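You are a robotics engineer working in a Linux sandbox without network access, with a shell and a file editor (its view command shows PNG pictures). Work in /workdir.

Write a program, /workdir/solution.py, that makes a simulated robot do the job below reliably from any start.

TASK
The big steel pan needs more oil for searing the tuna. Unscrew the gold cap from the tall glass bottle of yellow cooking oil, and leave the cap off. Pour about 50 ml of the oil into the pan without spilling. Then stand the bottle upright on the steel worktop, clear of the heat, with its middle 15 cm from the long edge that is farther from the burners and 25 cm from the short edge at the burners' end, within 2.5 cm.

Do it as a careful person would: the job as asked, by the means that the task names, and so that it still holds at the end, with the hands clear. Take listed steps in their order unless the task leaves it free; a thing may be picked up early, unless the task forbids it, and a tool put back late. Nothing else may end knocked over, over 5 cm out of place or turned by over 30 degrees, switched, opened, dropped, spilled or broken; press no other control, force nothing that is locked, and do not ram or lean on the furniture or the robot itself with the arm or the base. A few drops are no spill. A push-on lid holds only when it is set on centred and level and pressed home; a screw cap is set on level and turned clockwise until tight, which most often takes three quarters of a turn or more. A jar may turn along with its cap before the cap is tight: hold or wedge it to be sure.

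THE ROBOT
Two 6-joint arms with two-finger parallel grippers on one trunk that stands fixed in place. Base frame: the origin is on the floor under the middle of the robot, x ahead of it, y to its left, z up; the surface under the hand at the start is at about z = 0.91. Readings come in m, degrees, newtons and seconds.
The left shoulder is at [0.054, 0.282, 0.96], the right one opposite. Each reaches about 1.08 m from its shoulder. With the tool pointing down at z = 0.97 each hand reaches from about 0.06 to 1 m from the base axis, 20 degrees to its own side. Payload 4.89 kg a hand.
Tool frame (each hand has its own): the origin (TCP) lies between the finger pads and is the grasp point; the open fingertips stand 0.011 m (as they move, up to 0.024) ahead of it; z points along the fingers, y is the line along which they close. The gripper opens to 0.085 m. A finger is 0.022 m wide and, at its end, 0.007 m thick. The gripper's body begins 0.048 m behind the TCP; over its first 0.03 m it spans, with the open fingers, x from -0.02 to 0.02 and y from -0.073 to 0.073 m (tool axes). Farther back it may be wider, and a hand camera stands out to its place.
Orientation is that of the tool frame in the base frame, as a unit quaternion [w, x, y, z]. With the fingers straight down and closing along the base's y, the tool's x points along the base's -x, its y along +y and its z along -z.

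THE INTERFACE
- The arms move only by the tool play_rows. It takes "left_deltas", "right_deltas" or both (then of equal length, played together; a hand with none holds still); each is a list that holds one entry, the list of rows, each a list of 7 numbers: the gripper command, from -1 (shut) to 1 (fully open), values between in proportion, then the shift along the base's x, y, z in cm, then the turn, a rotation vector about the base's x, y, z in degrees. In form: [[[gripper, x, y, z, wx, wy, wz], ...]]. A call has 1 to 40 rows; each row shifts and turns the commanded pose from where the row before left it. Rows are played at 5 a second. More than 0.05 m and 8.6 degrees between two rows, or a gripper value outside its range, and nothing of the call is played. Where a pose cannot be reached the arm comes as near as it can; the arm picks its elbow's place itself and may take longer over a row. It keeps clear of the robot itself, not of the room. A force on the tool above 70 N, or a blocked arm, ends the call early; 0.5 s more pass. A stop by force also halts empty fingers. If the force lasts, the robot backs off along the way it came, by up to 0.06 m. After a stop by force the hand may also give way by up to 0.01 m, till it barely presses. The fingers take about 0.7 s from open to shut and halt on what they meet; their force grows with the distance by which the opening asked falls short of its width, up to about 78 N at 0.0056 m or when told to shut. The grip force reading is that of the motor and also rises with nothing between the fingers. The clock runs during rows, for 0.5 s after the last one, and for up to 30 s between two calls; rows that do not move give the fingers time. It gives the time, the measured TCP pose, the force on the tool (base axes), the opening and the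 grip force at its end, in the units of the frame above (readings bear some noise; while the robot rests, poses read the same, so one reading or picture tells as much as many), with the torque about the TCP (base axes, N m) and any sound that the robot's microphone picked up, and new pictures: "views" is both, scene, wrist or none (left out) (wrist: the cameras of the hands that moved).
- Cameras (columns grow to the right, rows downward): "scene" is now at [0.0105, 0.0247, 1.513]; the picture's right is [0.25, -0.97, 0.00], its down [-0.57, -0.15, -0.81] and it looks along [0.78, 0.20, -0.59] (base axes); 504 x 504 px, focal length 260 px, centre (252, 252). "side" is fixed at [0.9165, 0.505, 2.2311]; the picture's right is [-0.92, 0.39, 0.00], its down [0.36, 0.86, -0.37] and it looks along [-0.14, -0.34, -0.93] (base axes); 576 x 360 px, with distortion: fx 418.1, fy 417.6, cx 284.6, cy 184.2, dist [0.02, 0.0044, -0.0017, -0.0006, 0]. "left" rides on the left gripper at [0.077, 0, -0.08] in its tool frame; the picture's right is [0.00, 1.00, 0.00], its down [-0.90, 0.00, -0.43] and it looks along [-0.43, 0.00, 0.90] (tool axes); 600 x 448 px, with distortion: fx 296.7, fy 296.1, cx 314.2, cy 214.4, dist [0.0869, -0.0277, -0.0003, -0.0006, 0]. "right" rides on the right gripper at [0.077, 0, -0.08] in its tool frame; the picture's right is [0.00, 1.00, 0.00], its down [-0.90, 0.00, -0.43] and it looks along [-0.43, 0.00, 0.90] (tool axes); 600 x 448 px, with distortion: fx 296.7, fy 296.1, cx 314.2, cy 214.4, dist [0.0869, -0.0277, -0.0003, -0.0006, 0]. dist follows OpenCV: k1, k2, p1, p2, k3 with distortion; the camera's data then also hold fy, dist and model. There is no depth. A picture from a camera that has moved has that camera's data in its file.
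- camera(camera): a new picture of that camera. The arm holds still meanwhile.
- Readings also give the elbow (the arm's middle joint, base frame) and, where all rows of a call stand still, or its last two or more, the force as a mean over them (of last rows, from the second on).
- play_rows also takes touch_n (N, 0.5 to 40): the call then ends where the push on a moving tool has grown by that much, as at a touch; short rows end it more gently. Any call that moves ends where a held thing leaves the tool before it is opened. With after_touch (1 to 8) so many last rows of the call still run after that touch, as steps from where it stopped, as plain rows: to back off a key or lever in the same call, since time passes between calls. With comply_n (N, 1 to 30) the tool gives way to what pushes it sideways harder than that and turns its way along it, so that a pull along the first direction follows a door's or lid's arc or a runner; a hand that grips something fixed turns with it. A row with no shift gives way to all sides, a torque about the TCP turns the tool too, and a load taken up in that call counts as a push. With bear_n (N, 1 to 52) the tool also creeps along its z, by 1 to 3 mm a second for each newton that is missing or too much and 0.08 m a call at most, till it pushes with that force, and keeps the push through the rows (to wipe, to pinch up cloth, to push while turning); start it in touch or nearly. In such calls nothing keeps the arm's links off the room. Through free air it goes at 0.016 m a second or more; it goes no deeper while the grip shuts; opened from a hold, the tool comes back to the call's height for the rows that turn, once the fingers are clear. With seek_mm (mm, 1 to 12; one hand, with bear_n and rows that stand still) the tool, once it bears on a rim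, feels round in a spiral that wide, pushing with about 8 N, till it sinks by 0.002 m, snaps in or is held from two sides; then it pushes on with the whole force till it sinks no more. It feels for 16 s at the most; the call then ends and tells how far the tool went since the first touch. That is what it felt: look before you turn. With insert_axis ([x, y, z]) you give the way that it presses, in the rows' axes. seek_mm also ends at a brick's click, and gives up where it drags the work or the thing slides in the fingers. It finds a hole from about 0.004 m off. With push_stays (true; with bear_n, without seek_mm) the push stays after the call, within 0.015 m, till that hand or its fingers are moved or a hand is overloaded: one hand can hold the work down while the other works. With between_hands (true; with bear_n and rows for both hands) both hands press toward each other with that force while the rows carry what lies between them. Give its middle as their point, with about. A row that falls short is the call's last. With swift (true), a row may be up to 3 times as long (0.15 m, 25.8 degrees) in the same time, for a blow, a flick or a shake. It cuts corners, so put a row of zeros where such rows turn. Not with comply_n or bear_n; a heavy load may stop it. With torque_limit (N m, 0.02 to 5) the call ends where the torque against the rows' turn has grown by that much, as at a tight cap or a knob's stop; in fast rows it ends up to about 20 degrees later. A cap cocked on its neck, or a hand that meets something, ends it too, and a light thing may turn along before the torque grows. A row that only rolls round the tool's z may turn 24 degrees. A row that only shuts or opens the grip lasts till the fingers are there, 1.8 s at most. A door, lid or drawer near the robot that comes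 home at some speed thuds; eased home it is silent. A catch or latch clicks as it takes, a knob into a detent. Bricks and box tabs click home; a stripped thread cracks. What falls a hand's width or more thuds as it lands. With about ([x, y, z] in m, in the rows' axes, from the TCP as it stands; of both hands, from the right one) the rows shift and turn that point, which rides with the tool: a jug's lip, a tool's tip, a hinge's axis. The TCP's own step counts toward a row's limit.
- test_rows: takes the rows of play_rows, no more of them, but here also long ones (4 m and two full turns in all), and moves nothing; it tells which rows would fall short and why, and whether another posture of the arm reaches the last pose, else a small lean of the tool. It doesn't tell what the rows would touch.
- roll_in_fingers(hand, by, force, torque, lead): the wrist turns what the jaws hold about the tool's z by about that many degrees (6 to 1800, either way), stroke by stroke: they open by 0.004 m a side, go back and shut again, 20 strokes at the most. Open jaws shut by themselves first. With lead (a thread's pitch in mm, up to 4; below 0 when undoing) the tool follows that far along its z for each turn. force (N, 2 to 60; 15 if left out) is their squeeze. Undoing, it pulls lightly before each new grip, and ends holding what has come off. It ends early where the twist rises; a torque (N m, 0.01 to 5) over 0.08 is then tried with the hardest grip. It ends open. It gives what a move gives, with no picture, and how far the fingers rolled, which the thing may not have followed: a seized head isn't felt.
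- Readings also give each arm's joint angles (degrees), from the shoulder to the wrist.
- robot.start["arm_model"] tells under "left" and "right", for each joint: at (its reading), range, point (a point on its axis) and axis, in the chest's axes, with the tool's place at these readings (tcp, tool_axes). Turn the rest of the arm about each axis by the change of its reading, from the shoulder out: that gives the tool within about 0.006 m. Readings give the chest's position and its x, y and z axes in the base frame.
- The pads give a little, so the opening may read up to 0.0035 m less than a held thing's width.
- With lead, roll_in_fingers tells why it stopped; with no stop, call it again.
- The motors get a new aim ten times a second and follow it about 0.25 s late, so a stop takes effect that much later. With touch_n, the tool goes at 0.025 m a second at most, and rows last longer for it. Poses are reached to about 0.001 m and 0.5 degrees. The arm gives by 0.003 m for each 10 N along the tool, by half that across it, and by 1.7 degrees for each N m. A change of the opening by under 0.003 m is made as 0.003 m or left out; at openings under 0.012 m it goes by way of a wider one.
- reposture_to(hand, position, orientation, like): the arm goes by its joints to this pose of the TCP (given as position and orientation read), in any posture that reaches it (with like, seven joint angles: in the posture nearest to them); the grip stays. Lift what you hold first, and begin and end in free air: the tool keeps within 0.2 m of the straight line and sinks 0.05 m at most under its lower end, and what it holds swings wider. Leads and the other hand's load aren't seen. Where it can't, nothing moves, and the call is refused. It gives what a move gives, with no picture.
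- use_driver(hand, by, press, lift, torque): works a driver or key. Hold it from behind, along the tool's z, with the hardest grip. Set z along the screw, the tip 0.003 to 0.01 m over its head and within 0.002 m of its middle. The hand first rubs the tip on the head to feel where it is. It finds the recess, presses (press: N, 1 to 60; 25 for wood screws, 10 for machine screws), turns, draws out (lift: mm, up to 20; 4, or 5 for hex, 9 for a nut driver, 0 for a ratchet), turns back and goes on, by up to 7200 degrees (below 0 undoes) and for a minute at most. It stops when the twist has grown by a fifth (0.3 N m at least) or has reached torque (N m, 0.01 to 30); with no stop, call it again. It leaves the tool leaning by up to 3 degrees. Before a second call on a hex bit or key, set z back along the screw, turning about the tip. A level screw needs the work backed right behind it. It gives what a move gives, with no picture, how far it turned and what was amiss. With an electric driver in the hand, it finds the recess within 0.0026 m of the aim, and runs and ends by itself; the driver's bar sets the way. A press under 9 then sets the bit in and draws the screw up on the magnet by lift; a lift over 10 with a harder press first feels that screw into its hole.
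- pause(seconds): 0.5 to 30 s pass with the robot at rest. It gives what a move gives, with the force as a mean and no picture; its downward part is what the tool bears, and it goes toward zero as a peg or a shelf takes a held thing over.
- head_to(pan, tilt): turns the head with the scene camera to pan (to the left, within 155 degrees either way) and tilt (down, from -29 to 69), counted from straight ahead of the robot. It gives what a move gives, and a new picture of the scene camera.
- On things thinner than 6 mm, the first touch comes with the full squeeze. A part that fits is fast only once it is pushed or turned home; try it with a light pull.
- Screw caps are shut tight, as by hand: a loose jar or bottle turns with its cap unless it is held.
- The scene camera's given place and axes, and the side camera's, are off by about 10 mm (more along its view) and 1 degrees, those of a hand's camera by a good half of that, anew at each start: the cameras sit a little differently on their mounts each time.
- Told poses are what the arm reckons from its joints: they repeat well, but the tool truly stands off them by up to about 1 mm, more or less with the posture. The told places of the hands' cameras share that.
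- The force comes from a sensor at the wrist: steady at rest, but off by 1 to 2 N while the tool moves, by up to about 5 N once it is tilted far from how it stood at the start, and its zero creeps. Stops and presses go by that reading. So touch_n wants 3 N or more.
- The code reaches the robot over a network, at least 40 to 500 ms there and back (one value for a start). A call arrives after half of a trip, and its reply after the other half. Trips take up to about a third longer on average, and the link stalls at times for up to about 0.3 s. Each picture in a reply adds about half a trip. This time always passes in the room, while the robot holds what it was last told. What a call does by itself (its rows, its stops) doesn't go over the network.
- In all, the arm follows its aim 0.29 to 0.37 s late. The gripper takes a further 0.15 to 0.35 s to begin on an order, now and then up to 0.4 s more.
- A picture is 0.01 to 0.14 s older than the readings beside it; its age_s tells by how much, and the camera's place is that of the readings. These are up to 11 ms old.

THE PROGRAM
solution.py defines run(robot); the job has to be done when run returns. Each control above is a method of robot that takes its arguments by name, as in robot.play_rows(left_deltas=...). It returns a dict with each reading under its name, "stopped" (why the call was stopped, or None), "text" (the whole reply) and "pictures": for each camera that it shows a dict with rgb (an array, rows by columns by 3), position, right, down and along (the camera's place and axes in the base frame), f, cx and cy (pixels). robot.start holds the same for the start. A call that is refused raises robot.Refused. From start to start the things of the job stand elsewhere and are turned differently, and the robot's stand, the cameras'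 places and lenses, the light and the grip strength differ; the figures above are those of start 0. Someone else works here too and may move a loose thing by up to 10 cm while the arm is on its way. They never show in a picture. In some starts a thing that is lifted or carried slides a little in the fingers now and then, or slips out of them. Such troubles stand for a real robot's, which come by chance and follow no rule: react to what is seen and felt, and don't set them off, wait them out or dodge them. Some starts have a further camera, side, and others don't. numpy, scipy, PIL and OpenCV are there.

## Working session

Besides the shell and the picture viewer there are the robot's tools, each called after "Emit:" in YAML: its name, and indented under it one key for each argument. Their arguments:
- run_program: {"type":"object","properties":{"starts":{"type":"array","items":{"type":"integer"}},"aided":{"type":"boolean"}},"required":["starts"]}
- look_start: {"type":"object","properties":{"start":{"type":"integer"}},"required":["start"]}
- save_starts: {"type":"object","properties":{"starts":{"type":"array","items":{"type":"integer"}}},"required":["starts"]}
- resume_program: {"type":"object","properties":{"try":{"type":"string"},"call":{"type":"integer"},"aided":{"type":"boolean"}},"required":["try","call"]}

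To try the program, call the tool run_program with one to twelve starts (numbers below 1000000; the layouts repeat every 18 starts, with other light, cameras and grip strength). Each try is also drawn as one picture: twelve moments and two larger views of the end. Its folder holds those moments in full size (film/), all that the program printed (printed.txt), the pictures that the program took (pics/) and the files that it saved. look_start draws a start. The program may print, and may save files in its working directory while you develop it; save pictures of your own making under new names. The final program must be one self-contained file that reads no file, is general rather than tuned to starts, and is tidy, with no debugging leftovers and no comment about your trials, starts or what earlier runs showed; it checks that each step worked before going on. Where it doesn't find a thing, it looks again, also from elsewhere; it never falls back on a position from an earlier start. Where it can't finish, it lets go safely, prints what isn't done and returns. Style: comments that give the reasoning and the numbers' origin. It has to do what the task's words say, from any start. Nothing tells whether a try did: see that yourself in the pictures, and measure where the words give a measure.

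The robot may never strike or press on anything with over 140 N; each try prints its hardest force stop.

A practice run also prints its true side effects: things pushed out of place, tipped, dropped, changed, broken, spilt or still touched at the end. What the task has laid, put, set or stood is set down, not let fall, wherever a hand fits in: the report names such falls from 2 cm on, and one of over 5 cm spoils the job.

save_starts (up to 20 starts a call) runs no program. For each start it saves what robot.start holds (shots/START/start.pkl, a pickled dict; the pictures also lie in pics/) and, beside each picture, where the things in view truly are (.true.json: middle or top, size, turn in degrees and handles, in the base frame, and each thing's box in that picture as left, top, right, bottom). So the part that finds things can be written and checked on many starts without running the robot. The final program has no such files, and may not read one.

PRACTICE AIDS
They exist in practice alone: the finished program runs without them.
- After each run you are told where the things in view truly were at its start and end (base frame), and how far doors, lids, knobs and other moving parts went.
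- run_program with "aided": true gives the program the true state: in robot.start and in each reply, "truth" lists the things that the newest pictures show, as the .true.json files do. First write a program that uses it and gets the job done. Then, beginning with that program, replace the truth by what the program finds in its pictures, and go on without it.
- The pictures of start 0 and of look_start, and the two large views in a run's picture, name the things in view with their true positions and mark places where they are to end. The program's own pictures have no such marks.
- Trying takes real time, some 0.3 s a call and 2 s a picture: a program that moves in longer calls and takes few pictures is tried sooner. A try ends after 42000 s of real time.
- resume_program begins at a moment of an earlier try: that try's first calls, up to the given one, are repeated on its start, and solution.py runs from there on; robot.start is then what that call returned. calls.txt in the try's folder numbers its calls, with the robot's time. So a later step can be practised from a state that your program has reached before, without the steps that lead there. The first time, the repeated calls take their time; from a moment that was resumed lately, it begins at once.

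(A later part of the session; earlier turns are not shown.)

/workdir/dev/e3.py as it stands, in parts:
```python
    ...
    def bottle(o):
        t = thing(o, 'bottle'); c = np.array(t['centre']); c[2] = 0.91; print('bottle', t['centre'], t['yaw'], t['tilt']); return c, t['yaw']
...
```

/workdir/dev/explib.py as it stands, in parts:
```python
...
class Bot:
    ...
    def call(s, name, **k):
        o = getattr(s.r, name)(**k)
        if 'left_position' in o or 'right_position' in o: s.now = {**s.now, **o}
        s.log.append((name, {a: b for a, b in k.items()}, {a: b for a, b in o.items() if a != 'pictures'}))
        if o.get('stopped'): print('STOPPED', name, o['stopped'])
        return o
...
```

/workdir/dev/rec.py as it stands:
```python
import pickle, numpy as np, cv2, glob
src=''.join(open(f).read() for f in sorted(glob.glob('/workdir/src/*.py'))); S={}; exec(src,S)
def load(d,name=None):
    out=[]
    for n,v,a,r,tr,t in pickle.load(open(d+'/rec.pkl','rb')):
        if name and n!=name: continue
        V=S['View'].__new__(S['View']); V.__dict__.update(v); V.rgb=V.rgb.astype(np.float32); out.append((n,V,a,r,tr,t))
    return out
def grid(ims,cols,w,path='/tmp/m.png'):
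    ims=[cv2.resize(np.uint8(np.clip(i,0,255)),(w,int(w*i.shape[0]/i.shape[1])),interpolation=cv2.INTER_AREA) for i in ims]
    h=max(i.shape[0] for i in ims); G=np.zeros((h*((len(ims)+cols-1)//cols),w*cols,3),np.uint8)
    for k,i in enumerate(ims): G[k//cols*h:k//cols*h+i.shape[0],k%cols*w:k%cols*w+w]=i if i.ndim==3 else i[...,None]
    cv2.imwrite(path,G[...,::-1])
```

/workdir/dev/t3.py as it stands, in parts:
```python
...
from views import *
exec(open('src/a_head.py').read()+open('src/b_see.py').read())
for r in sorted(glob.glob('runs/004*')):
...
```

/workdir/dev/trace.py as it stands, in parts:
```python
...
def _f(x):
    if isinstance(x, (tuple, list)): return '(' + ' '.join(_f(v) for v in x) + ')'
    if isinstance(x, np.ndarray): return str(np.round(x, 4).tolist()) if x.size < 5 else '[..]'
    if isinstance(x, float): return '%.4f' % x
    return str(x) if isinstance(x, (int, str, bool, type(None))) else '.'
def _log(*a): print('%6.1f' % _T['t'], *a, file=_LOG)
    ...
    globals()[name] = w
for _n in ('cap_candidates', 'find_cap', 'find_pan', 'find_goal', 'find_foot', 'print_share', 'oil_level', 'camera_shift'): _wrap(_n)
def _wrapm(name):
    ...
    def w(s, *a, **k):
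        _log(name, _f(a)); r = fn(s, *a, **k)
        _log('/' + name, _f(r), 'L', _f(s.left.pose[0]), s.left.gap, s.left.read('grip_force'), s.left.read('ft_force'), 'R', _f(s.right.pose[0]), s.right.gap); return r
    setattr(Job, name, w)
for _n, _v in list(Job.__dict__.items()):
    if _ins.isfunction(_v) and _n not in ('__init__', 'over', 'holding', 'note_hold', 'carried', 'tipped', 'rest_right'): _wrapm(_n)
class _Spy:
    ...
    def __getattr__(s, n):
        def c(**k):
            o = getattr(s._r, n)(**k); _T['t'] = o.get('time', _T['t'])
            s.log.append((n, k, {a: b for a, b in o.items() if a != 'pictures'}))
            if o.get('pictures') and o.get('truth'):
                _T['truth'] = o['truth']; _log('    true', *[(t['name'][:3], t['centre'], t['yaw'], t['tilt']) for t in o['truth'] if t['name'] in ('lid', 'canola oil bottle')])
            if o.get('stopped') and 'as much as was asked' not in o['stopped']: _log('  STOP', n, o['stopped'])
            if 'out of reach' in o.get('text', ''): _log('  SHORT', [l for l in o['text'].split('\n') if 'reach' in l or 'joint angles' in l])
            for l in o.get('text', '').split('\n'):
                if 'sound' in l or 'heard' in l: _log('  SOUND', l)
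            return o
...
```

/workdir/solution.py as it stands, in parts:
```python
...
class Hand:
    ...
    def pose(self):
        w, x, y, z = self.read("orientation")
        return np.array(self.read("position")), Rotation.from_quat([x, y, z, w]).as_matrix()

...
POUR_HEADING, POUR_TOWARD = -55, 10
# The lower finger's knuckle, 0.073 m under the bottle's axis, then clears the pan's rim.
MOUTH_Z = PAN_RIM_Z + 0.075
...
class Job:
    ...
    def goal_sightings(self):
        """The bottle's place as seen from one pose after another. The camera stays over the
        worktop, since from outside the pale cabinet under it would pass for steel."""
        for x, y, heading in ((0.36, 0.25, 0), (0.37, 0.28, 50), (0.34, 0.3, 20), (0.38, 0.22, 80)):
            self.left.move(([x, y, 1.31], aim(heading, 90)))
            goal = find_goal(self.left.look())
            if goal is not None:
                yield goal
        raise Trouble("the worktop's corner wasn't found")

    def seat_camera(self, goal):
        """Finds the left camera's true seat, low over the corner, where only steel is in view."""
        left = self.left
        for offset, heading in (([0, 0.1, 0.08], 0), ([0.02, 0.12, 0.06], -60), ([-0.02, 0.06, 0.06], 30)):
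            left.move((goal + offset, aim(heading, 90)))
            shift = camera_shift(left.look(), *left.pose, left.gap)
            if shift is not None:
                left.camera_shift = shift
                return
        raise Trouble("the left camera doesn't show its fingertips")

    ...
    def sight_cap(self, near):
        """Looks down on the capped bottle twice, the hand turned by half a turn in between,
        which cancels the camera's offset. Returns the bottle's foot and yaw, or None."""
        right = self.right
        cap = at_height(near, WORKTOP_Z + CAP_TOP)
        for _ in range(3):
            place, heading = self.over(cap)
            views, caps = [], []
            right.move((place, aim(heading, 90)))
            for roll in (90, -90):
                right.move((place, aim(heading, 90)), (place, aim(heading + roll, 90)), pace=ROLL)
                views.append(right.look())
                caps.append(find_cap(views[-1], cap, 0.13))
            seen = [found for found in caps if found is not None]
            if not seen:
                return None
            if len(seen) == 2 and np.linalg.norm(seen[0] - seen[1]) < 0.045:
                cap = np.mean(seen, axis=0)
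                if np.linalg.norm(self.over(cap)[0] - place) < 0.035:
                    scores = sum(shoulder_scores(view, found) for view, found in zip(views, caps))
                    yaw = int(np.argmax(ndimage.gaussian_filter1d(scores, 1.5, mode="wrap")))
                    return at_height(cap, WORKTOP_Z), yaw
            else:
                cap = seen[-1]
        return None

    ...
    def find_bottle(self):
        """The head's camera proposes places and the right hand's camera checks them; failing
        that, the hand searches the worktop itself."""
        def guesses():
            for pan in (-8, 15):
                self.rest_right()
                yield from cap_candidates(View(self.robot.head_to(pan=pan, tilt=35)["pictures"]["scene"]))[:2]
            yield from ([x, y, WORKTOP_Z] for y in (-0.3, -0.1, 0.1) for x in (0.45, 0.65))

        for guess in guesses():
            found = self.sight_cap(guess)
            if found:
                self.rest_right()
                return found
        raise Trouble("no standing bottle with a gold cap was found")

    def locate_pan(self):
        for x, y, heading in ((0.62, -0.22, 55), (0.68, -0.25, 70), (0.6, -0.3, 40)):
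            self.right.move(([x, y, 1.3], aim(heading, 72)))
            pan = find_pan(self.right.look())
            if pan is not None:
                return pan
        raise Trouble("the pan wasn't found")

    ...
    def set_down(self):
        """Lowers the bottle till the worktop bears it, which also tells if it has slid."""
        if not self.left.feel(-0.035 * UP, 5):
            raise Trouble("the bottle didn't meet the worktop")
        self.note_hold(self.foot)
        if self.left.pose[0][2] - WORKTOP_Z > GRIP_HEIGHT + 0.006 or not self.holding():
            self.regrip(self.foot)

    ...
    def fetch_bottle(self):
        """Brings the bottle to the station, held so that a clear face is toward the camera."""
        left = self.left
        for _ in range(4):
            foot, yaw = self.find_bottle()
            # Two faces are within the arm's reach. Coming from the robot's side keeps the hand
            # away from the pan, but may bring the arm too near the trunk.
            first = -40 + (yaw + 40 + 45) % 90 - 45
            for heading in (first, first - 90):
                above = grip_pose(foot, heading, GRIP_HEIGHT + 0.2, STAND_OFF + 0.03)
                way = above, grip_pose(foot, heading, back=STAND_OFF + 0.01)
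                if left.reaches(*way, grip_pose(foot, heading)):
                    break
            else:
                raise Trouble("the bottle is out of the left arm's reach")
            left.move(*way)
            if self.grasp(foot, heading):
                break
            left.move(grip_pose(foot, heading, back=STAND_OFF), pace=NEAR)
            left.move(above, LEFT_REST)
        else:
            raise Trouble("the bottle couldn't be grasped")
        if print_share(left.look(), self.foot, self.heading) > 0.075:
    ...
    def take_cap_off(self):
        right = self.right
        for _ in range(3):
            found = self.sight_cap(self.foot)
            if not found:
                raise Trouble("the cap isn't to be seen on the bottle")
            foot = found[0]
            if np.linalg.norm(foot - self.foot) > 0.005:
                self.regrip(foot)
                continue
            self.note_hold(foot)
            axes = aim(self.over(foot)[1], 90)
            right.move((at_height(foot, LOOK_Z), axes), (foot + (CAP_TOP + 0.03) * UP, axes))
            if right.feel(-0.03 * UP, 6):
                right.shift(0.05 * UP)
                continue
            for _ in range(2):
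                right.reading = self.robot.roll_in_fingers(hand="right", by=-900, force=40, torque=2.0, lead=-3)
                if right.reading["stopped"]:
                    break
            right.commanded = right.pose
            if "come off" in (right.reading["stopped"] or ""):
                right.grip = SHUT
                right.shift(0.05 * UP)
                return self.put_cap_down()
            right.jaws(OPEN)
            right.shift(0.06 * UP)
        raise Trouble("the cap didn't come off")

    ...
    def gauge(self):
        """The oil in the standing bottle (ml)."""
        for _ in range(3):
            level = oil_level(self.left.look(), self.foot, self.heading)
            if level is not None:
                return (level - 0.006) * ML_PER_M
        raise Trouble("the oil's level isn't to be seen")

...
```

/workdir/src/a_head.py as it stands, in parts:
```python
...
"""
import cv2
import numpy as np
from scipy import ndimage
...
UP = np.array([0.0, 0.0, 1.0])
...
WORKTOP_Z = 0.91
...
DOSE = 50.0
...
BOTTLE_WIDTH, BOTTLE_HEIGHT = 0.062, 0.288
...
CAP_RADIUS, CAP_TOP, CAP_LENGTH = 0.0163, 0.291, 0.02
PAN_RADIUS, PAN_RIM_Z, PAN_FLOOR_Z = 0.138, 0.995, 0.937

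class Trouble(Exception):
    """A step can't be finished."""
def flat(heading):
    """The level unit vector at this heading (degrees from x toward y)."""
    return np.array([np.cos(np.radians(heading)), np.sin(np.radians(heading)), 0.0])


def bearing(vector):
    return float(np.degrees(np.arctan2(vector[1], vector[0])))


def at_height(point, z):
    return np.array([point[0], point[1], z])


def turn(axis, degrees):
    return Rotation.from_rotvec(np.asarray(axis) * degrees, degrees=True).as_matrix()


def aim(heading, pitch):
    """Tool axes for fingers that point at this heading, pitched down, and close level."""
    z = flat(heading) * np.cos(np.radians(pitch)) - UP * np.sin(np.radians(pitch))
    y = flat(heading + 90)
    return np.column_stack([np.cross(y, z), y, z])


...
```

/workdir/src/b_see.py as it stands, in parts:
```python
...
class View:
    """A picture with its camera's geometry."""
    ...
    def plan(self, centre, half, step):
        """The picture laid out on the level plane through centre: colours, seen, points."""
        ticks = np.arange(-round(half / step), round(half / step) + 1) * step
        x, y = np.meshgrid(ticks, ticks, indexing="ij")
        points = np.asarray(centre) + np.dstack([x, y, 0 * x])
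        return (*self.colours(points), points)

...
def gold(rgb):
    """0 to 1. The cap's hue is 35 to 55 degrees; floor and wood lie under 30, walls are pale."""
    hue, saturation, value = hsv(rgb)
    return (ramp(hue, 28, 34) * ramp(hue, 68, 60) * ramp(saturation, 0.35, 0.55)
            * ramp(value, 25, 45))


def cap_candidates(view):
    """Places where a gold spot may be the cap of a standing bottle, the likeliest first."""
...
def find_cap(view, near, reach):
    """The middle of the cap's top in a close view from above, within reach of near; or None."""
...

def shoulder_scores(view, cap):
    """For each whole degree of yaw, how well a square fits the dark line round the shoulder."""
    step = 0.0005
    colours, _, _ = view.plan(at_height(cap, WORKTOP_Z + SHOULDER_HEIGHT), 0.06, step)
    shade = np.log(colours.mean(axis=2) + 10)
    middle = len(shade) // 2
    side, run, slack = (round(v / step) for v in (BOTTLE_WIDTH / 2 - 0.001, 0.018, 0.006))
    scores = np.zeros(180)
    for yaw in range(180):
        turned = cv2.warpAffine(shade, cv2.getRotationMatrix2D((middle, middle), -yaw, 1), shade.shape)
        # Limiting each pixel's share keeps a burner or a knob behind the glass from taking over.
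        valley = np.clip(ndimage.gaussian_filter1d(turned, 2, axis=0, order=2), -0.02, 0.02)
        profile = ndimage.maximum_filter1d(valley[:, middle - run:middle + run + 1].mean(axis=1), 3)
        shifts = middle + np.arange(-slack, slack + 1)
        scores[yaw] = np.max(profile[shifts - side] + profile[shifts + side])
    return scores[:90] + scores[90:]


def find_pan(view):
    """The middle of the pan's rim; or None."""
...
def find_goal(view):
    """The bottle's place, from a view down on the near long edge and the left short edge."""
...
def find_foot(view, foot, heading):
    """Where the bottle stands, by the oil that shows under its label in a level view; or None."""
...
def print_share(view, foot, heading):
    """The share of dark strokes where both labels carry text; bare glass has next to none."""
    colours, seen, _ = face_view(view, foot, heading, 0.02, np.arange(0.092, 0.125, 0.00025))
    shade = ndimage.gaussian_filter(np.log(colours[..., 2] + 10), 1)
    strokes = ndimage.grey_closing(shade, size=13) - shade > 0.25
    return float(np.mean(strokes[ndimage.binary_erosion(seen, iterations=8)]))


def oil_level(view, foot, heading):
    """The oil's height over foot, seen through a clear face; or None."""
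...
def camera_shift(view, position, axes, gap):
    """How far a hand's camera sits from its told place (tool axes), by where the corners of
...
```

View /tmp/m.png

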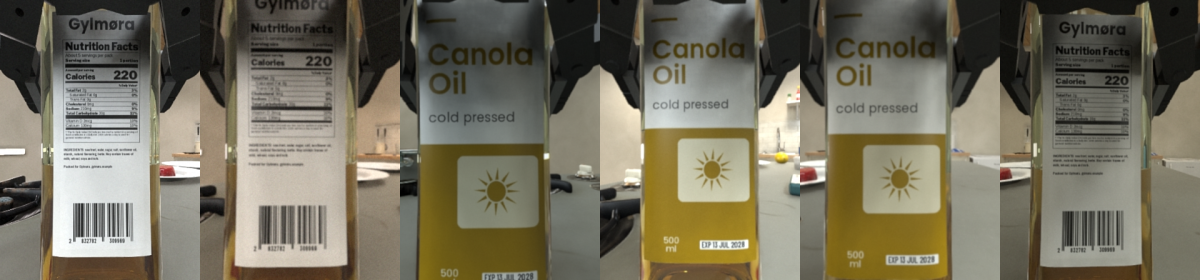

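```bash
cd /workdir; cat > dev/t5.py <<'EOF'
import sys,json; sys.path.insert(0,'/workdir/dev')
from rec import *
from scipy import ndimage
ims=[]; strips=[]
for d in sorted(glob.glob('/workdir/runs/00[67]*')):
    g=load(d,'oil_level')
    if not g: continue
    n,V,a,r,tr,t=g[0]
    c,seen,sides=S['face_view'](V,a[0],a[1],0.04,np.arange(0.045,0.052,0.0005)); strips.append(c)
    l0=S['oil_level'](V,*a)
    fs=sorted(glob.glob(d+'/pics/*left.png')); k=[i for i,f in enumerate(fs) if np.abs(cv2.imread(f)[...,::-1]-V.rgb).mean()<1][0]
    V.rgb=np.float32(cv2.imread(fs[k+1])[...,::-1]); l1=S['oil_level'](V,*a); ims.append(V.rgb[::-1,::-1][:,130:450])
    o=[]
    for n,P,_,r,tr,t in load(d,'find_pan'):
        c,seen,pts=P.plan([0.8,0.1,.995],0.5,.003); h,s,v=S['hsv'](c); br=(h>10)&(h<65)&(s>.15)&(v>40)&(v<190)
        pk,sc=S['best_circle'](c,seen,[46],br); pk2,sc2=S['best_circle'](c,seen&(np.linalg.norm(pts-pts[pk],axis=2)>.16),[46],br); o.append('%.2f/%.2f b%.2f'%(sc,sc2,br[np.linalg.norm(pts-pts[pk],axis=2)<.1].mean()))
    print(d[-7:],l1 and round(1000*(l1-l0),1),*o)
grid(ims[:5]+[cv2.resize(np.vstack(strips),(640,896),interpolation=cv2.INTER_NEAREST)],3,360)
EOF
python dev/t5.py
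```

```text
_start5 0.0 0.56/0.21 b0.82 0.44/0.22 b0.82
_start6 0.0 0.60/0.13 b0.73 0.51/0.15 b0.75
_start7 -5.4 0.52/0.17 b0.72 0.45/0.15 b0.71
_start8 0.2 0.49/0.13 b0.73 0.46/0.16 b0.73
start10 -0.2 0.60/0.21 b0.77 0.52/0.20 b0.77
start12 -0.4 0.61/0.17 b0.75 0.56/0.18 b0.77
start14 0.2 0.56/0.19 b0.79 0.52/0.19 b0.79
start15 0.0 0.58/0.15 b0.72 0.51/0.15 b0.69
start16 -2.8 0.48/0.21 b0.88 0.41/0.21 b0.84
start17 0.4 0.60/0.19 b0.79 0.53/0.20 b0.79
_start9 -0.2 0.61/0.18 b0.77 0.53/0.18 b0.77
```

View /tmp/m.png

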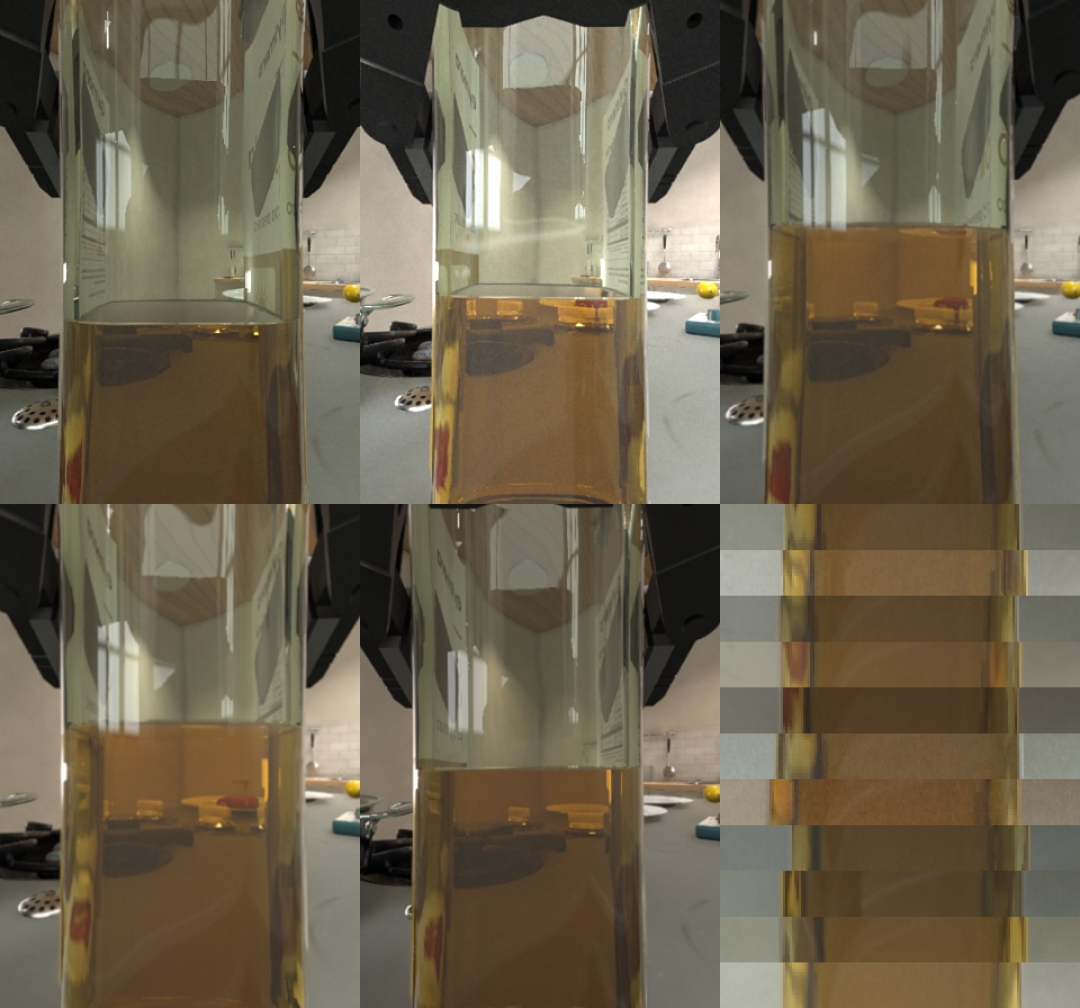

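```bash
cd /workdir && cp src/d_job.py /tmp/d_old.py && cat > src/c_move.py <<'EOF'
# ---------------------------------------------------------------------------------------------
# Moving

OPEN, SHUT = 1.0, -1.0
# Steps per row (m, degrees): in free air, with the bottle low over the worktop, and near things.
FREE, CARRY, NEAR = (0.035, 7.0), (0.015, 4.0), (0.008, 3.0)


class Hand:
    """One arm with its gripper and camera. A pose is the TCP's position and the tool's axes."""

    def __init__(self, robot, side):
        self.robot, self.side = robot, side
        self.reading = robot.start
        self.grip = OPEN
        self.camera_shift = np.zeros(3)
        self.base = np.add(robot.start["chest position"], robot.start["arm_model"][side]["point"][0])

    def read(self, name):
        return self.reading[f"{self.side}_{name}"]

    @property
    def position(self):
        return np.array(self.read("position"))

    @property
    def axes(self):
        w, x, y, z = self.read("orientation")
        return Rotation.from_quat([x, y, z, w]).as_matrix()

    @property
    def gap(self):
        return self.read("finger_gap")

    def look(self):
        picture = self.robot.camera(camera=self.side)["pictures"][self.side]
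        return View(picture, self.axes @ self.camera_shift)

    def rows_through(self, poses, pace):
        """Rows that begin at the measured pose, so that errors don't add up from call to call."""
        rows = []
        position, axes = self.position, self.axes
        for next_position, next_axes in poses:
            shift = np.asarray(next_position) - position
            swing = Rotation.from_matrix(next_axes @ axes.T).as_rotvec(degrees=True)
            count = int(max(np.linalg.norm(shift) / pace[0], np.linalg.norm(swing) / pace[1])) + 1
            rows += [[self.grip, *(100 * shift / count).tolist(), *(swing / count).tolist()]] * count
            position, axes = np.asarray(next_position), next_axes
        return rows

    def reaches(self, *poses):
        # test_rows takes rows of any length, so one for each pose will do.
        reply = self.robot.test_rows(**{f"{self.side}_deltas": [self.rows_through(poses, (2, 180))]})
        return "fall short" not in reply["text"]

    def play(self, rows, **options):
        """Tells whether the rows ran to their end without a stop."""
        for first in range(0, len(rows), 40):
            deltas = {f"{self.side}_deltas": [rows[first:first + 40]]}
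            self.reading = self.robot.play_rows(**deltas, **options)
            if self.reading["stopped"]:
                return False
            if "out of reach" in self.reading["text"]:
                raise Trouble(f"the {self.side} arm is at the end of its reach")
        return True

    def follow(self, *poses, pace=FREE):
        return self.play(self.rows_through(poses, pace))

    def move(self, *poses, pace=FREE):
        if not self.follow(*poses, pace=pace):
            raise Trouble(f"the {self.side} arm was held up ({self.reading['stopped']})")

    def shifted(self, by):
        return self.position + by, self.axes

    def feel(self, pose, force):
        """Goes slowly toward the pose till something pushes back; tells whether it did."""
        return not self.play(self.rows_through([pose], (0.003, 3.0)), touch_n=force)

    def roll(self, degrees):
        """Turns a hand that points down about the upright; such rows may be 24 degrees long."""
        count = int(abs(degrees) / 20) + 1
        self.play([[self.grip, 0, 0, 0, 0, 0, degrees / count]] * count)

    def jaws(self, grip):
        self.grip = grip
        self.play([[grip, 0, 0, 0, 0, 0, 0]])


EOF
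cat > src/d_job.py <<'EOF'
# ---------------------------------------------------------------------------------------------
# The job

# The hand's camera leans 25 degrees against the fingers, so with this pitch it looks level at
# the oil; the pitch also keeps the wrist well over the worktop.
PITCH = 25
# Near the bottle's centre of mass, with 7 cm of straight wall above in case it slides.
GRIP_HEIGHT = 0.12
# The TCP stops this much short of the bottle's axis, which leaves the palm 5 mm of room.
GRIP_SHORT = 0.003
# From this far back the camera sees the bottle's foot, and the fingers can swing round it.
STAND_OFF = 0.10
# The bottle is opened and gauged where both arms reach with ease, short of the burners. With
# this heading the left arm stays on its own side.
STATION, STATION_HEADING = np.array([0.55, 0.0, WORKTOP_Z]), -70
# At the bottle's place, which is close to the robot, the hand has room to back off to the left.
GOAL_HEADING = -95
# The fingertips then pass 5 cm over the cap, and an arm that points down reaches 0.7 m.
LOOK_Z, LOOK_REACH = WORKTOP_Z + 0.36, 0.70
LEFT_REST = np.array([0.40, 0.27, 1.31]), aim(0, 90)
RIGHT_REST = np.array([0.36, -0.44, 1.31]), aim(0, 90)

# The bottle tips 65 degrees to the left of the fingers: one pad then bears it from below, and
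# the wrist stays above the pan and away from its singular posture.
POUR_HEADING, POUR_TOWARD = -55, 10
# Tipping begins this far from the pan's middle, clear of its rim and its short handle.
POUR_RUN_UP = 0.29
# The lower finger's knuckle, 0.073 m under the bottle's axis, then clears the pan's rim.
MOUTH_Z = PAN_RIM_Z + 0.075
# A dip row by row, in degrees short of its deepest angle: ease in, hold for a second, and come
# up briskly, so that the stream breaks off over the pan.
DIP = (21, 19, 16, 13, 10, 7, 4, 1.5, 0, 0, 0, 0, 0, 0, 1.5, 4.5, 9, 14, 19, 24, 29)
# The bore is 0.054 m square, with well rounded corners.
ML_PER_M = 2730.0
# Oil can be added but not taken back, so each dip aims a little low.
AIMED, ENOUGH = DOSE - 1, DOSE - 5


def dip_angle(level, dose):
    """How far to tip the bottle for a dip that pours this dose (ml) from this level (m).

    A dip pours about the square of the angle past the onset, as the flow and its duration both
    grow with that angle. The three figures are the calibration of DIP for this bottle."""
    onset = 97.15 - 104.4 * level
    return onset + 0.98 * np.sqrt(max(dose, 0))


def grip_pose(foot, heading, height=GRIP_HEIGHT, back=0.0):
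    return at_height(foot, WORKTOP_Z + height) - flat(heading) * (GRIP_SHORT + back), aim(heading, PITCH)


class Job:
    def __init__(self, robot):
        self.robot = robot
        self.left, self.right = Hand(robot, "left"), Hand(robot, "right")
        self.goal = None
        self.cap_spot = None
        self.poured = 0.0
        # While the left hand holds the bottle: the middle of its foot in the tool's frame.
        self.held = None

    # -- Looking about

    def goal_sightings(self):
        """The bottle's place as seen from one pose after another. The camera stays over the
        worktop, since from outside the pale cabinet under it would pass for steel."""
        for x, y, heading in ((0.36, 0.25, 0), (0.37, 0.28, 50), (0.34, 0.3, 20), (0.38, 0.22, 80)):
            self.left.move(([x, y, 1.31], aim(heading, 90)))
            goal = find_goal(self.left.look())
            if goal is not None:
                yield goal
        raise Trouble("the worktop's corner wasn't found")

    def seat_camera(self, goal):
        """Finds the left camera's true seat, low over the corner, where only steel is in view."""
        left = self.left
        for offset, heading in (([0, 0.1, 0.08], 0), ([0.02, 0.12, 0.06], -60), ([0.03, 0.08, 0.06], 30)):
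            left.move((goal + offset, aim(heading, 90)))
            shift = camera_shift(left.look(), left.position, left.axes, left.gap)
            if shift is not None:
                left.camera_shift = shift
                return
        raise Trouble("the left camera doesn't show its fingertips")

    def survey(self):
        self.rest_right()
        self.seat_camera(next(self.goal_sightings()))
        goals = []
        for goal in self.goal_sightings():
            agreeing = [other for other in goals if np.linalg.norm(other - goal) < 0.02]
            if agreeing:
                self.goal = np.mean([goal, *agreeing], axis=0)
                return
            goals.append(goal)

    def rest_left(self):
        self.left.move((at_height(self.left.position, LEFT_REST[0][2]), self.left.axes), LEFT_REST)

    def rest_right(self):
        position = self.right.position
        self.right.move((at_height(position, max(position[2], LOOK_Z)), self.right.axes), RIGHT_REST)

    def hover(self, spot):
        """Takes the right hand over spot, or as near as it reaches, for a look down."""
        outward = at_height(spot - self.right.base, 0)
        heading = bearing(outward)
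        place = self.right.base + flat(heading) * min(np.linalg.norm(outward), LOOK_REACH)
        self.right.move((at_height(place, LOOK_Z), aim(heading, 90)))

    def sight_cap(self, near):
        """Looks down on the capped bottle twice, the hand turned by half a turn in between,
        which cancels the camera's offset. Returns the bottle's foot and yaw, or None."""
        right = self.right
        cap = at_height(near, WORKTOP_Z + CAP_TOP)
        for _ in range(4):
            self.hover(cap)
            views, caps = [], []
            for roll in (90, -180):
                right.roll(roll)
                views.append(right.look())
                caps.append(find_cap(views[-1], cap, 0.13))
            right.roll(90)
            seen = [found for found in caps if found is not None]
            if not seen:
                return None
            # The two sightings differ by twice the camera's offset, 0.045 m at the worst.
            agree = len(seen) == 2 and np.linalg.norm(seen[0] - seen[1]) < 0.045
            under_hand, cap = cap, np.mean(seen, axis=0) if agree else seen[-1]
            if agree and np.linalg.norm(cap - under_hand) < 0.035:
                scores = sum(shoulder_scores(view, found) for view, found in zip(views, caps))
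                yaw = int(np.argmax(ndimage.gaussian_filter1d(scores, 1.5, mode="wrap")))
                return at_height(cap, WORKTOP_Z), yaw
        return None

    def find_bottle(self):
        """The head's camera proposes places and the right hand's camera checks them; failing
        that, the hand searches the worktop itself."""
        def guesses():
            for pan in (-8, 15):
                self.rest_right()
                picture = self.robot.head_to(pan=pan, tilt=35)["pictures"]["scene"]
                yield from cap_candidates(View(picture))[:2]
            yield from ([x, y, WORKTOP_Z] for y in (-0.35, -0.17, 0.0) for x in (0.48, 0.66))

        self.rest_left()
        for guess in guesses():
            found = self.sight_cap(guess)
            if found:
                self.rest_right()
                return found
        raise Trouble("no standing bottle with a gold cap was found")

    def locate_pan(self):
        for x, y, heading in ((0.62, -0.22, 55), (0.68, -0.25, 70), (0.6, -0.3, 40)):
            self.right.move(([x, y, 1.3], aim(heading, 72)))
            pan = find_pan(self.right.look())
            if pan is not None:
                return pan
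        raise Trouble("the pan wasn't found")

    def locate_cap_spot(self):
        """A bare place for the cap, level with the bottle's place but on the right hand's side."""
        for y in (-0.26, -0.36, -0.46, -0.56):
            spot = np.array([self.goal[0], y, WORKTOP_Z])
            self.hover(spot)
            if is_bare(self.right.look(), spot):
                return spot
        raise Trouble("no free place for the cap was found")

    # -- Holding the bottle

    @property
    def heading(self):
        return bearing(self.left.axes[:, 1]) - 90

    @property
    def foot(self):
        return self.left.position + self.left.axes @ self.held

    def holding(self):
        return abs(self.left.gap - BOTTLE_WIDTH) < 0.003

    def note_hold(self, foot):
        self.held = (at_height(foot, WORKTOP_Z) - self.left.position) @ self.left.axes

    def grasp(self, foot, heading, backs=(STAND_OFF, 0.055)):
        """Nears the bottle, checking at each stage that it is still there, and shuts the jaws.
        Tells whether that worked; if not, the hand has backed off again."""
        left = self.left
        for back in backs:
            left.move(grip_pose(foot, heading, back=back), pace=NEAR)
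            seen = find_foot(left.look(), foot, heading)
            # Distance is judged from the foot's height in the picture, the worse the farther off.
            if seen is None or np.linalg.norm(seen - foot) > 0.008 + 0.1 * back:
                return False
        foot = foot + flat(heading + 90) * ((seen - foot) @ flat(heading + 90))
        if not left.feel(grip_pose(foot, heading), 6):
            # A bottle that is caught askew reads wider; a turn of the hand lays the pads flat.
            for twist in (0, 8, -8):
                left.move(grip_pose(foot, heading + twist), pace=NEAR)
                left.jaws(SHUT)
                if self.holding():
                    self.note_hold(foot)
                    return True
                missed = left.gap < BOTTLE_WIDTH
                left.jaws(OPEN)
                if missed:
                    break
        self.let_go()
        return False

    def reach_for(self, foot, yaw):
        """Comes down beside the bottle and grasps it; tells whether that worked."""
        # Two faces are open to the arm. A heading near -40 keeps the hand away from the pan, but
        # toward 0 the arm may come too near the trunk.
        first = -40 + (yaw + 40 + 45) % 90 - 45
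        # Where there is room, the hand comes down well clear of the bottle.
        for heading in (first, first - 90):
            for backs in ((0.16, STAND_OFF, 0.055), (0.11, 0.055)):
                # At this height the camera under the hand passes over the cap.
                way = [grip_pose(foot, heading, height, backs[0]) for height in (0.38, GRIP_HEIGHT)]
                if self.left.reaches(*way, grip_pose(foot, heading)):
                    self.left.move(*way)
                    return self.grasp(foot, heading, backs)
        raise Trouble("the bottle is out of the left arm's reach")

    def let_go(self):
        self.left.jaws(OPEN)
        self.held = None
        self.left.move(grip_pose(self.left.position, self.heading, back=STAND_OFF), pace=NEAR)

    def sight_foot(self, near):
        """Where the bottle stands, for a hand that has just let go of it."""
        heading = self.heading
        for back in (STAND_OFF, 0.08, 0.13):
            self.left.move(grip_pose(near, heading, back=back), pace=NEAR)
            foot = find_foot(self.left.look(), at_height(near, WORKTOP_Z), heading)
            if foot is not None:
                return foot
        raise Trouble("the bottle doesn't stand where it was let go")

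    def retake(self):
        """Lets the standing bottle settle, looks where it is and takes it anew."""
        foot, heading = self.foot, self.heading
        self.let_go()
        for _ in range(3):
            foot = self.sight_foot(foot)
            if self.grasp(foot, heading):
                return
        raise Trouble("the bottle couldn't be taken again after it had slipped")

    def carried(self, foot, heading, clearance=0.015):
        """The hand's pose with the upright bottle this high over foot: low, since it is glass."""
        axes = aim(heading, PITCH)
        return at_height(foot, WORKTOP_Z + clearance) - axes @ self.held, axes

    def lower(self):
        """Lowers the bottle till the worktop bears it."""
        if self.holding() and not self.left.feel(self.carried(self.foot, self.heading, -0.015), 5):
            raise Trouble("the bottle didn't meet the worktop")

    def set_down(self):
        """Stands the bottle on the worktop, and mends the grip if the touch tells of a slide."""
        left = self.left
        self.lower()
        slide = left.position[2] - WORKTOP_Z - GRIP_HEIGHT
        foot = self.foot
        if 0.006 < slide < 0.012:
            left.jaws(OPEN)
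            left.move(grip_pose(foot, self.heading), pace=NEAR)
            left.jaws(SHUT)
        self.note_hold(foot)
        # After a longer slide its foot may have dragged, which leaves it askew in the fingers.
        if abs(slide) >= 0.012 or not self.holding():
            self.retake()

    def lift_to(self, foot, heading, clearance=0.015):
        """Brings the bottle over foot; if it slips on the way, it is taken again where it is."""
        left = self.left
        for _ in range(4):
            if (left.follow(self.carried(self.foot, self.heading), pace=NEAR) and self.holding()
                    and left.follow(self.carried(foot, heading, clearance), pace=CARRY) and self.holding()):
                return
            self.lower()
            self.retake()
        raise Trouble("the bottle keeps slipping")

    def carry(self, foot, heading):
        self.lift_to(foot, heading)
        self.set_down()

    def shows_oil(self):
        view = self.left.look()
        return (print_share(view, self.foot, self.heading) < 0.06
                and oil_level(view, self.foot, self.heading) is not None)

    def fetch_bottle(self):
        """Brings the bottle to the station, held so that a clear face is toward the camera."""
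        for _ in range(7):
            if self.held is None and not self.reach_for(*self.find_bottle()):
                continue
            if self.shows_oil():
                self.carry(STATION, STATION_HEADING)
                if self.shows_oil():
                    return
            self.lift_to(STATION, STATION_HEADING + 45)
            self.lower()
            self.let_go()
            foot = self.sight_foot(STATION)
            self.left.move(*(grip_pose(foot, STATION_HEADING + by, back=STAND_OFF) for by in range(45, -46, -15)))
            self.grasp(foot, STATION_HEADING - 45)
        raise Trouble("the bottle couldn't be grasped with a clear face in view")

    # -- The cap

    def unscrew(self):
        """One go at the cap, while the left hand keeps the bottle from turning."""
        right = self.right
        found = self.sight_cap(self.foot)
        if not found:
            return
        foot = found[0]
        if np.linalg.norm(foot - self.foot) > 0.008:
            self.rest_right()
            return self.retake()
        self.note_hold(foot)
        # The fingertips then end level with the cap's rim, so that they can set it down.
        top, axes = foot + CAP_TOP * UP, aim(bearing(foot - right.base), 90)
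        right.move((top + 0.03 * UP, axes))
        if not right.feel((top, axes), 6):
            # The thread is about a turn long, at 3 mm a turn; a hand shuts a cap with under 2 N m.
            right.reading = self.robot.roll_in_fingers(hand="right", by=-900, force=40, torque=2.0, lead=-3)
            if "still held" in (right.reading["stopped"] or ""):
                right.grip = SHUT
                return self.put_cap_down()
        right.jaws(OPEN)
        right.move((at_height(right.position, LOOK_Z), right.axes), pace=NEAR)
        self.unwind()

    def unwind(self):
        """Takes the right wrist's last joint back to the middle of its range."""
        self.right.roll(self.right.read("joint angles")[6])

    def put_cap_down(self):
        right = self.right
        above = at_height(right.position, LOOK_Z - 0.02)
        # The hand goes down only once its whole width is past the bottle.
        beside = above + flat(bearing(self.cap_spot - above)) * 0.16
        axes, roll = right.axes, right.read("joint angles")[6]
        way = (beside, turn(UP, roll / 2) @ axes), (self.cap_spot + 0.06 * UP, turn(UP, roll) @ axes)
        if right.follow((above, axes), pace=NEAR) and right.follow(*way) and right.gap > CAP_RADIUS:
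            right.feel(right.shifted(-0.06 * UP), 4)
        else:
            print("The cap slipped out of the fingers.")
        right.jaws(OPEN)
        right.move((at_height(right.position, LOOK_Z), right.axes))
        self.unwind()

    def take_cap_off(self):
        self.cap_spot = self.locate_cap_spot()
        for _ in range(4):
            self.unscrew()
            self.hover(self.foot)
            if not shows_cap(self.right.look(), self.foot + CAP_TOP * UP):
                return
        raise Trouble("the cap didn't come off")

    # -- The oil

    def gauge(self):
        """The oil's level in the standing bottle."""
        for _ in range(3):
            level = oil_level(self.left.look(), self.foot, self.heading)
            if level is not None:
                return level
            self.retake()
        raise Trouble("the oil's level isn't to be seen")

    def tipped(self, pan, angle):
        """The hand's pose with the bottle tipped toward the pan by this angle. The hand rises
        first and advances later; from 80 degrees on it only turns."""
        toward, hinge = flat(POUR_TOWARD), flat(POUR_TOWARD + 90)
        start, upright = self.carried(pan - toward * POUR_RUN_UP, POUR_HEADING, 0.02)
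        mouth = upright @ self.held + BOTTLE_HEIGHT * UP
        # The stream carries about 2 cm, which brings it to the pan's middle.
        end = at_height(pan - toward * 0.02, MOUTH_Z) - turn(hinge, 92) @ mouth
        share = np.sin(np.radians(90 * min(angle / 80, 1)))
        return start + (end - start) * [share ** 2, share ** 2, share], turn(hinge, angle) @ upright

    def tip(self, pan, angles):
        return self.left.follow(*(self.tipped(pan, angle) for angle in angles)) and self.holding()

    def right_bottle(self, pan):
        """Comes back upright along the way of tipping, from wherever that has ended."""
        for _ in range(3):
            if self.left.gap < CAP_RADIUS:
                raise Trouble("the bottle slipped out of the fingers while it was tipped")
            tilt = np.degrees(np.arccos(min(1, self.left.axes[2] @ aim(0, PITCH)[2])))
            if self.tip(pan, np.linspace(tilt, 0, int(tilt / 5) + 2)[1:]):
                return
        raise Trouble("the bottle couldn't be brought upright")

    def dip(self, level, angle):
        """Tips the bottle over the pan once and stands it at the station again. Tells whether it
        went all the way: not if the bottle had slid far or the pan had been moved."""
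        pan = self.locate_pan()
        self.lift_to(pan - flat(POUR_TOWARD) * POUR_RUN_UP, POUR_HEADING, 0.02)
        # A bottle that has slid down shows its level lower against the hand.
        shown = oil_level(self.left.look(), self.foot, self.heading)
        ready = shown is not None and abs(shown - level) < 0.012
        if ready:
            try:
                ready = self.tip(pan, np.linspace(0, angle - DIP[0], 19)[1:])
                now = find_pan(self.right.look())
                ready = ready and now is not None and np.linalg.norm(now - pan) < 0.03
                if ready:
                    self.tip(pan, angle - np.array(DIP))
            finally:
                self.right_bottle(pan)
        self.carry(STATION, STATION_HEADING)
        return ready

    def pour(self):
        full = level = self.gauge()
        lags = [0.0]
        for _ in range(8):
            # A dip that poured too little may be chance, so only a lag seen twice is made up for.
            angle = dip_angle(level, AIMED - self.poured) + min(lags[-2:])
            dipped = self.dip(level, angle)
            before, level = level, self.gauge()
            self.poured = (full - level) * ML_PER_M
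            if self.poured >= ENOUGH:
                return
            if dipped:
                lags.append(angle - dip_angle(before, (before - level) * ML_PER_M))
                # No grip is that far askew; pouring on by a false reading could empty the bottle.
                if lags[-1] > 5.5:
                    raise Trouble("the level didn't fall, although the bottle was tipped")
        raise Trouble("the bottle couldn't be tipped as needed")

    # -- The end

    def stand_bottle(self):
        self.rest_right()
        for _ in range(3):
            self.lift_to(self.goal, GOAL_HEADING)
            self.lower()
            self.let_go()
            foot = self.sight_foot(self.goal)
            # Half of the 2.5 cm allowed; the rest is left for the error of the place itself.
            if np.linalg.norm(foot - self.goal) < 0.0125:
                return self.left.move(self.left.shifted(0.15 * UP))
            if not self.grasp(foot, GOAL_HEADING):
                break
        raise Trouble("the bottle stands off its place")

    def give_up(self):
        """Sets down what the hands hold, where that can be done, and lets go."""
        with suppress(Trouble, self.robot.Refused):
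            if self.right.grip == SHUT:
                self.put_cap_down()
        with suppress(Trouble, self.robot.Refused):
            # The fingers close level only while the bottle is upright.
            if self.held is not None and abs(self.left.axes[2, 1]) < 0.1:
                self.lower()
                self.let_go()
            elif self.left.gap < CAP_RADIUS:
                self.left.jaws(OPEN)
                self.left.move(self.left.shifted(0.15 * UP))


def run(robot):
    job = Job(robot)
    stages = [("unscrewing the cap", (job.survey, job.fetch_bottle, job.take_cap_off)),
              (f"pouring {DOSE:.0f} ml into the pan", (job.pour,)),
              ("standing the bottle at its place", (job.stand_bottle,))]
    for number, (_, steps) in enumerate(stages):
        try:
            for step in steps:
                step()
        except (Trouble, robot.Refused) as trouble:
            job.give_up()
            undone = ", ".join(name for name, _ in stages[number:])
            print(f"Not done: {undone} ({job.poured:.0f} ml poured). Reason: {trouble}.")
            return
    print(f"Done: the cap is off, {job.poured:.0f} ml are in the pan, the bottle stands at its place.")
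EOF
python - <<'EOF'
p='src/a_head.py'; s=open(p).read()
s=s.replace("import cv2\n","from contextlib import suppress\n\nimport cv2\n",1).replace("PAN_RADIUS, PAN_RIM_Z, PAN_FLOOR_Z = 0.138, 0.995, 0.937","PAN_RADIUS, PAN_RIM_Z = 0.138, 0.995")
open(p,'w').write(s)
p='src/b_see.py'; s=open(p).read()
s=s.replace('''def shoulder_scores(''','''def shows_cap(view, place):
    """Whether there is gold at this place; the cap would fill a third of the patch."""
    colours, seen, _ = view.plan(place, 0.025, 0.001)
    return np.mean(gold(colours) * seen) > 0.08


def is_bare(view, place):
    """Whether the worktop is of one colour for 5 cm round this place."""
    colours, seen, _ = view.plan(place, 0.05, 0.002)
    shade = ndimage.gaussian_filter(np.log(colours + 10), (1, 1, 0))
    return bool(seen.all() and np.max(abs(shade - np.median(shade, axis=(0, 1)))) < 0.4)


def shoulder_scores(''')
open(p,'w').write(s)
p='dev/trace.py'; s=open(p).read()
s=s.replace("'oil_level', 'camera_shift')","'oil_level', 'camera_shift', 'shows_cap', 'is_bare')").replace("s.left.pose[0]","s.left.position").replace("s.right.pose[0]","s.right.position")
s=s.replace("('__init__', 'over', 'holding', 'note_hold', 'carried', 'tipped', 'rest_right')","('__init__', 'hover', 'holding', 'note_hold', 'carried', 'tipped', 'rest_right', 'rest_left', 'goal_sightings')")
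s=s.replace("isinstance(x, (int, str, bool, type(None)))","isinstance(x, (int, str, bool, np.bool_, type(None)))")
open(p,'w').write(s)
EOF
cat > dev/dry.py <<'EOF'

def _pour(self):
    level = self.gauge()
    for _ in range(4):
        if self.dip(level, 77): break
    self.gauge(); self.poured = 50
Job.pour = _pour
EOF
cat > dev/sum.sh <<'EOF'
for d in "$@"; do echo -n "${d##*start}: "; grep -E "oil_level|STOP|SOUND|SHORT| retake|/grasp False|> None|shows_cap.*True|is_bare.*False| find_bottle| unscrew|Error| give_up|/dip False|INJ" $d/trace.txt | grep -v "come off" | sed -E 's/\(.*\) ->//; s/ \(\)//; s/^ *[0-9.]+ +//; s/ +/ /g; s/ L \[.*//; s/oil_level //' | cut -c1-200 | tr '\n' ';'; echo; done
EOF
cat src/*.py dev/dry.py dev/trace.py > solution.py; python -m pyflakes solution.py 2>&1 | head
```

```text
python3.13: No module named pyflakes
```

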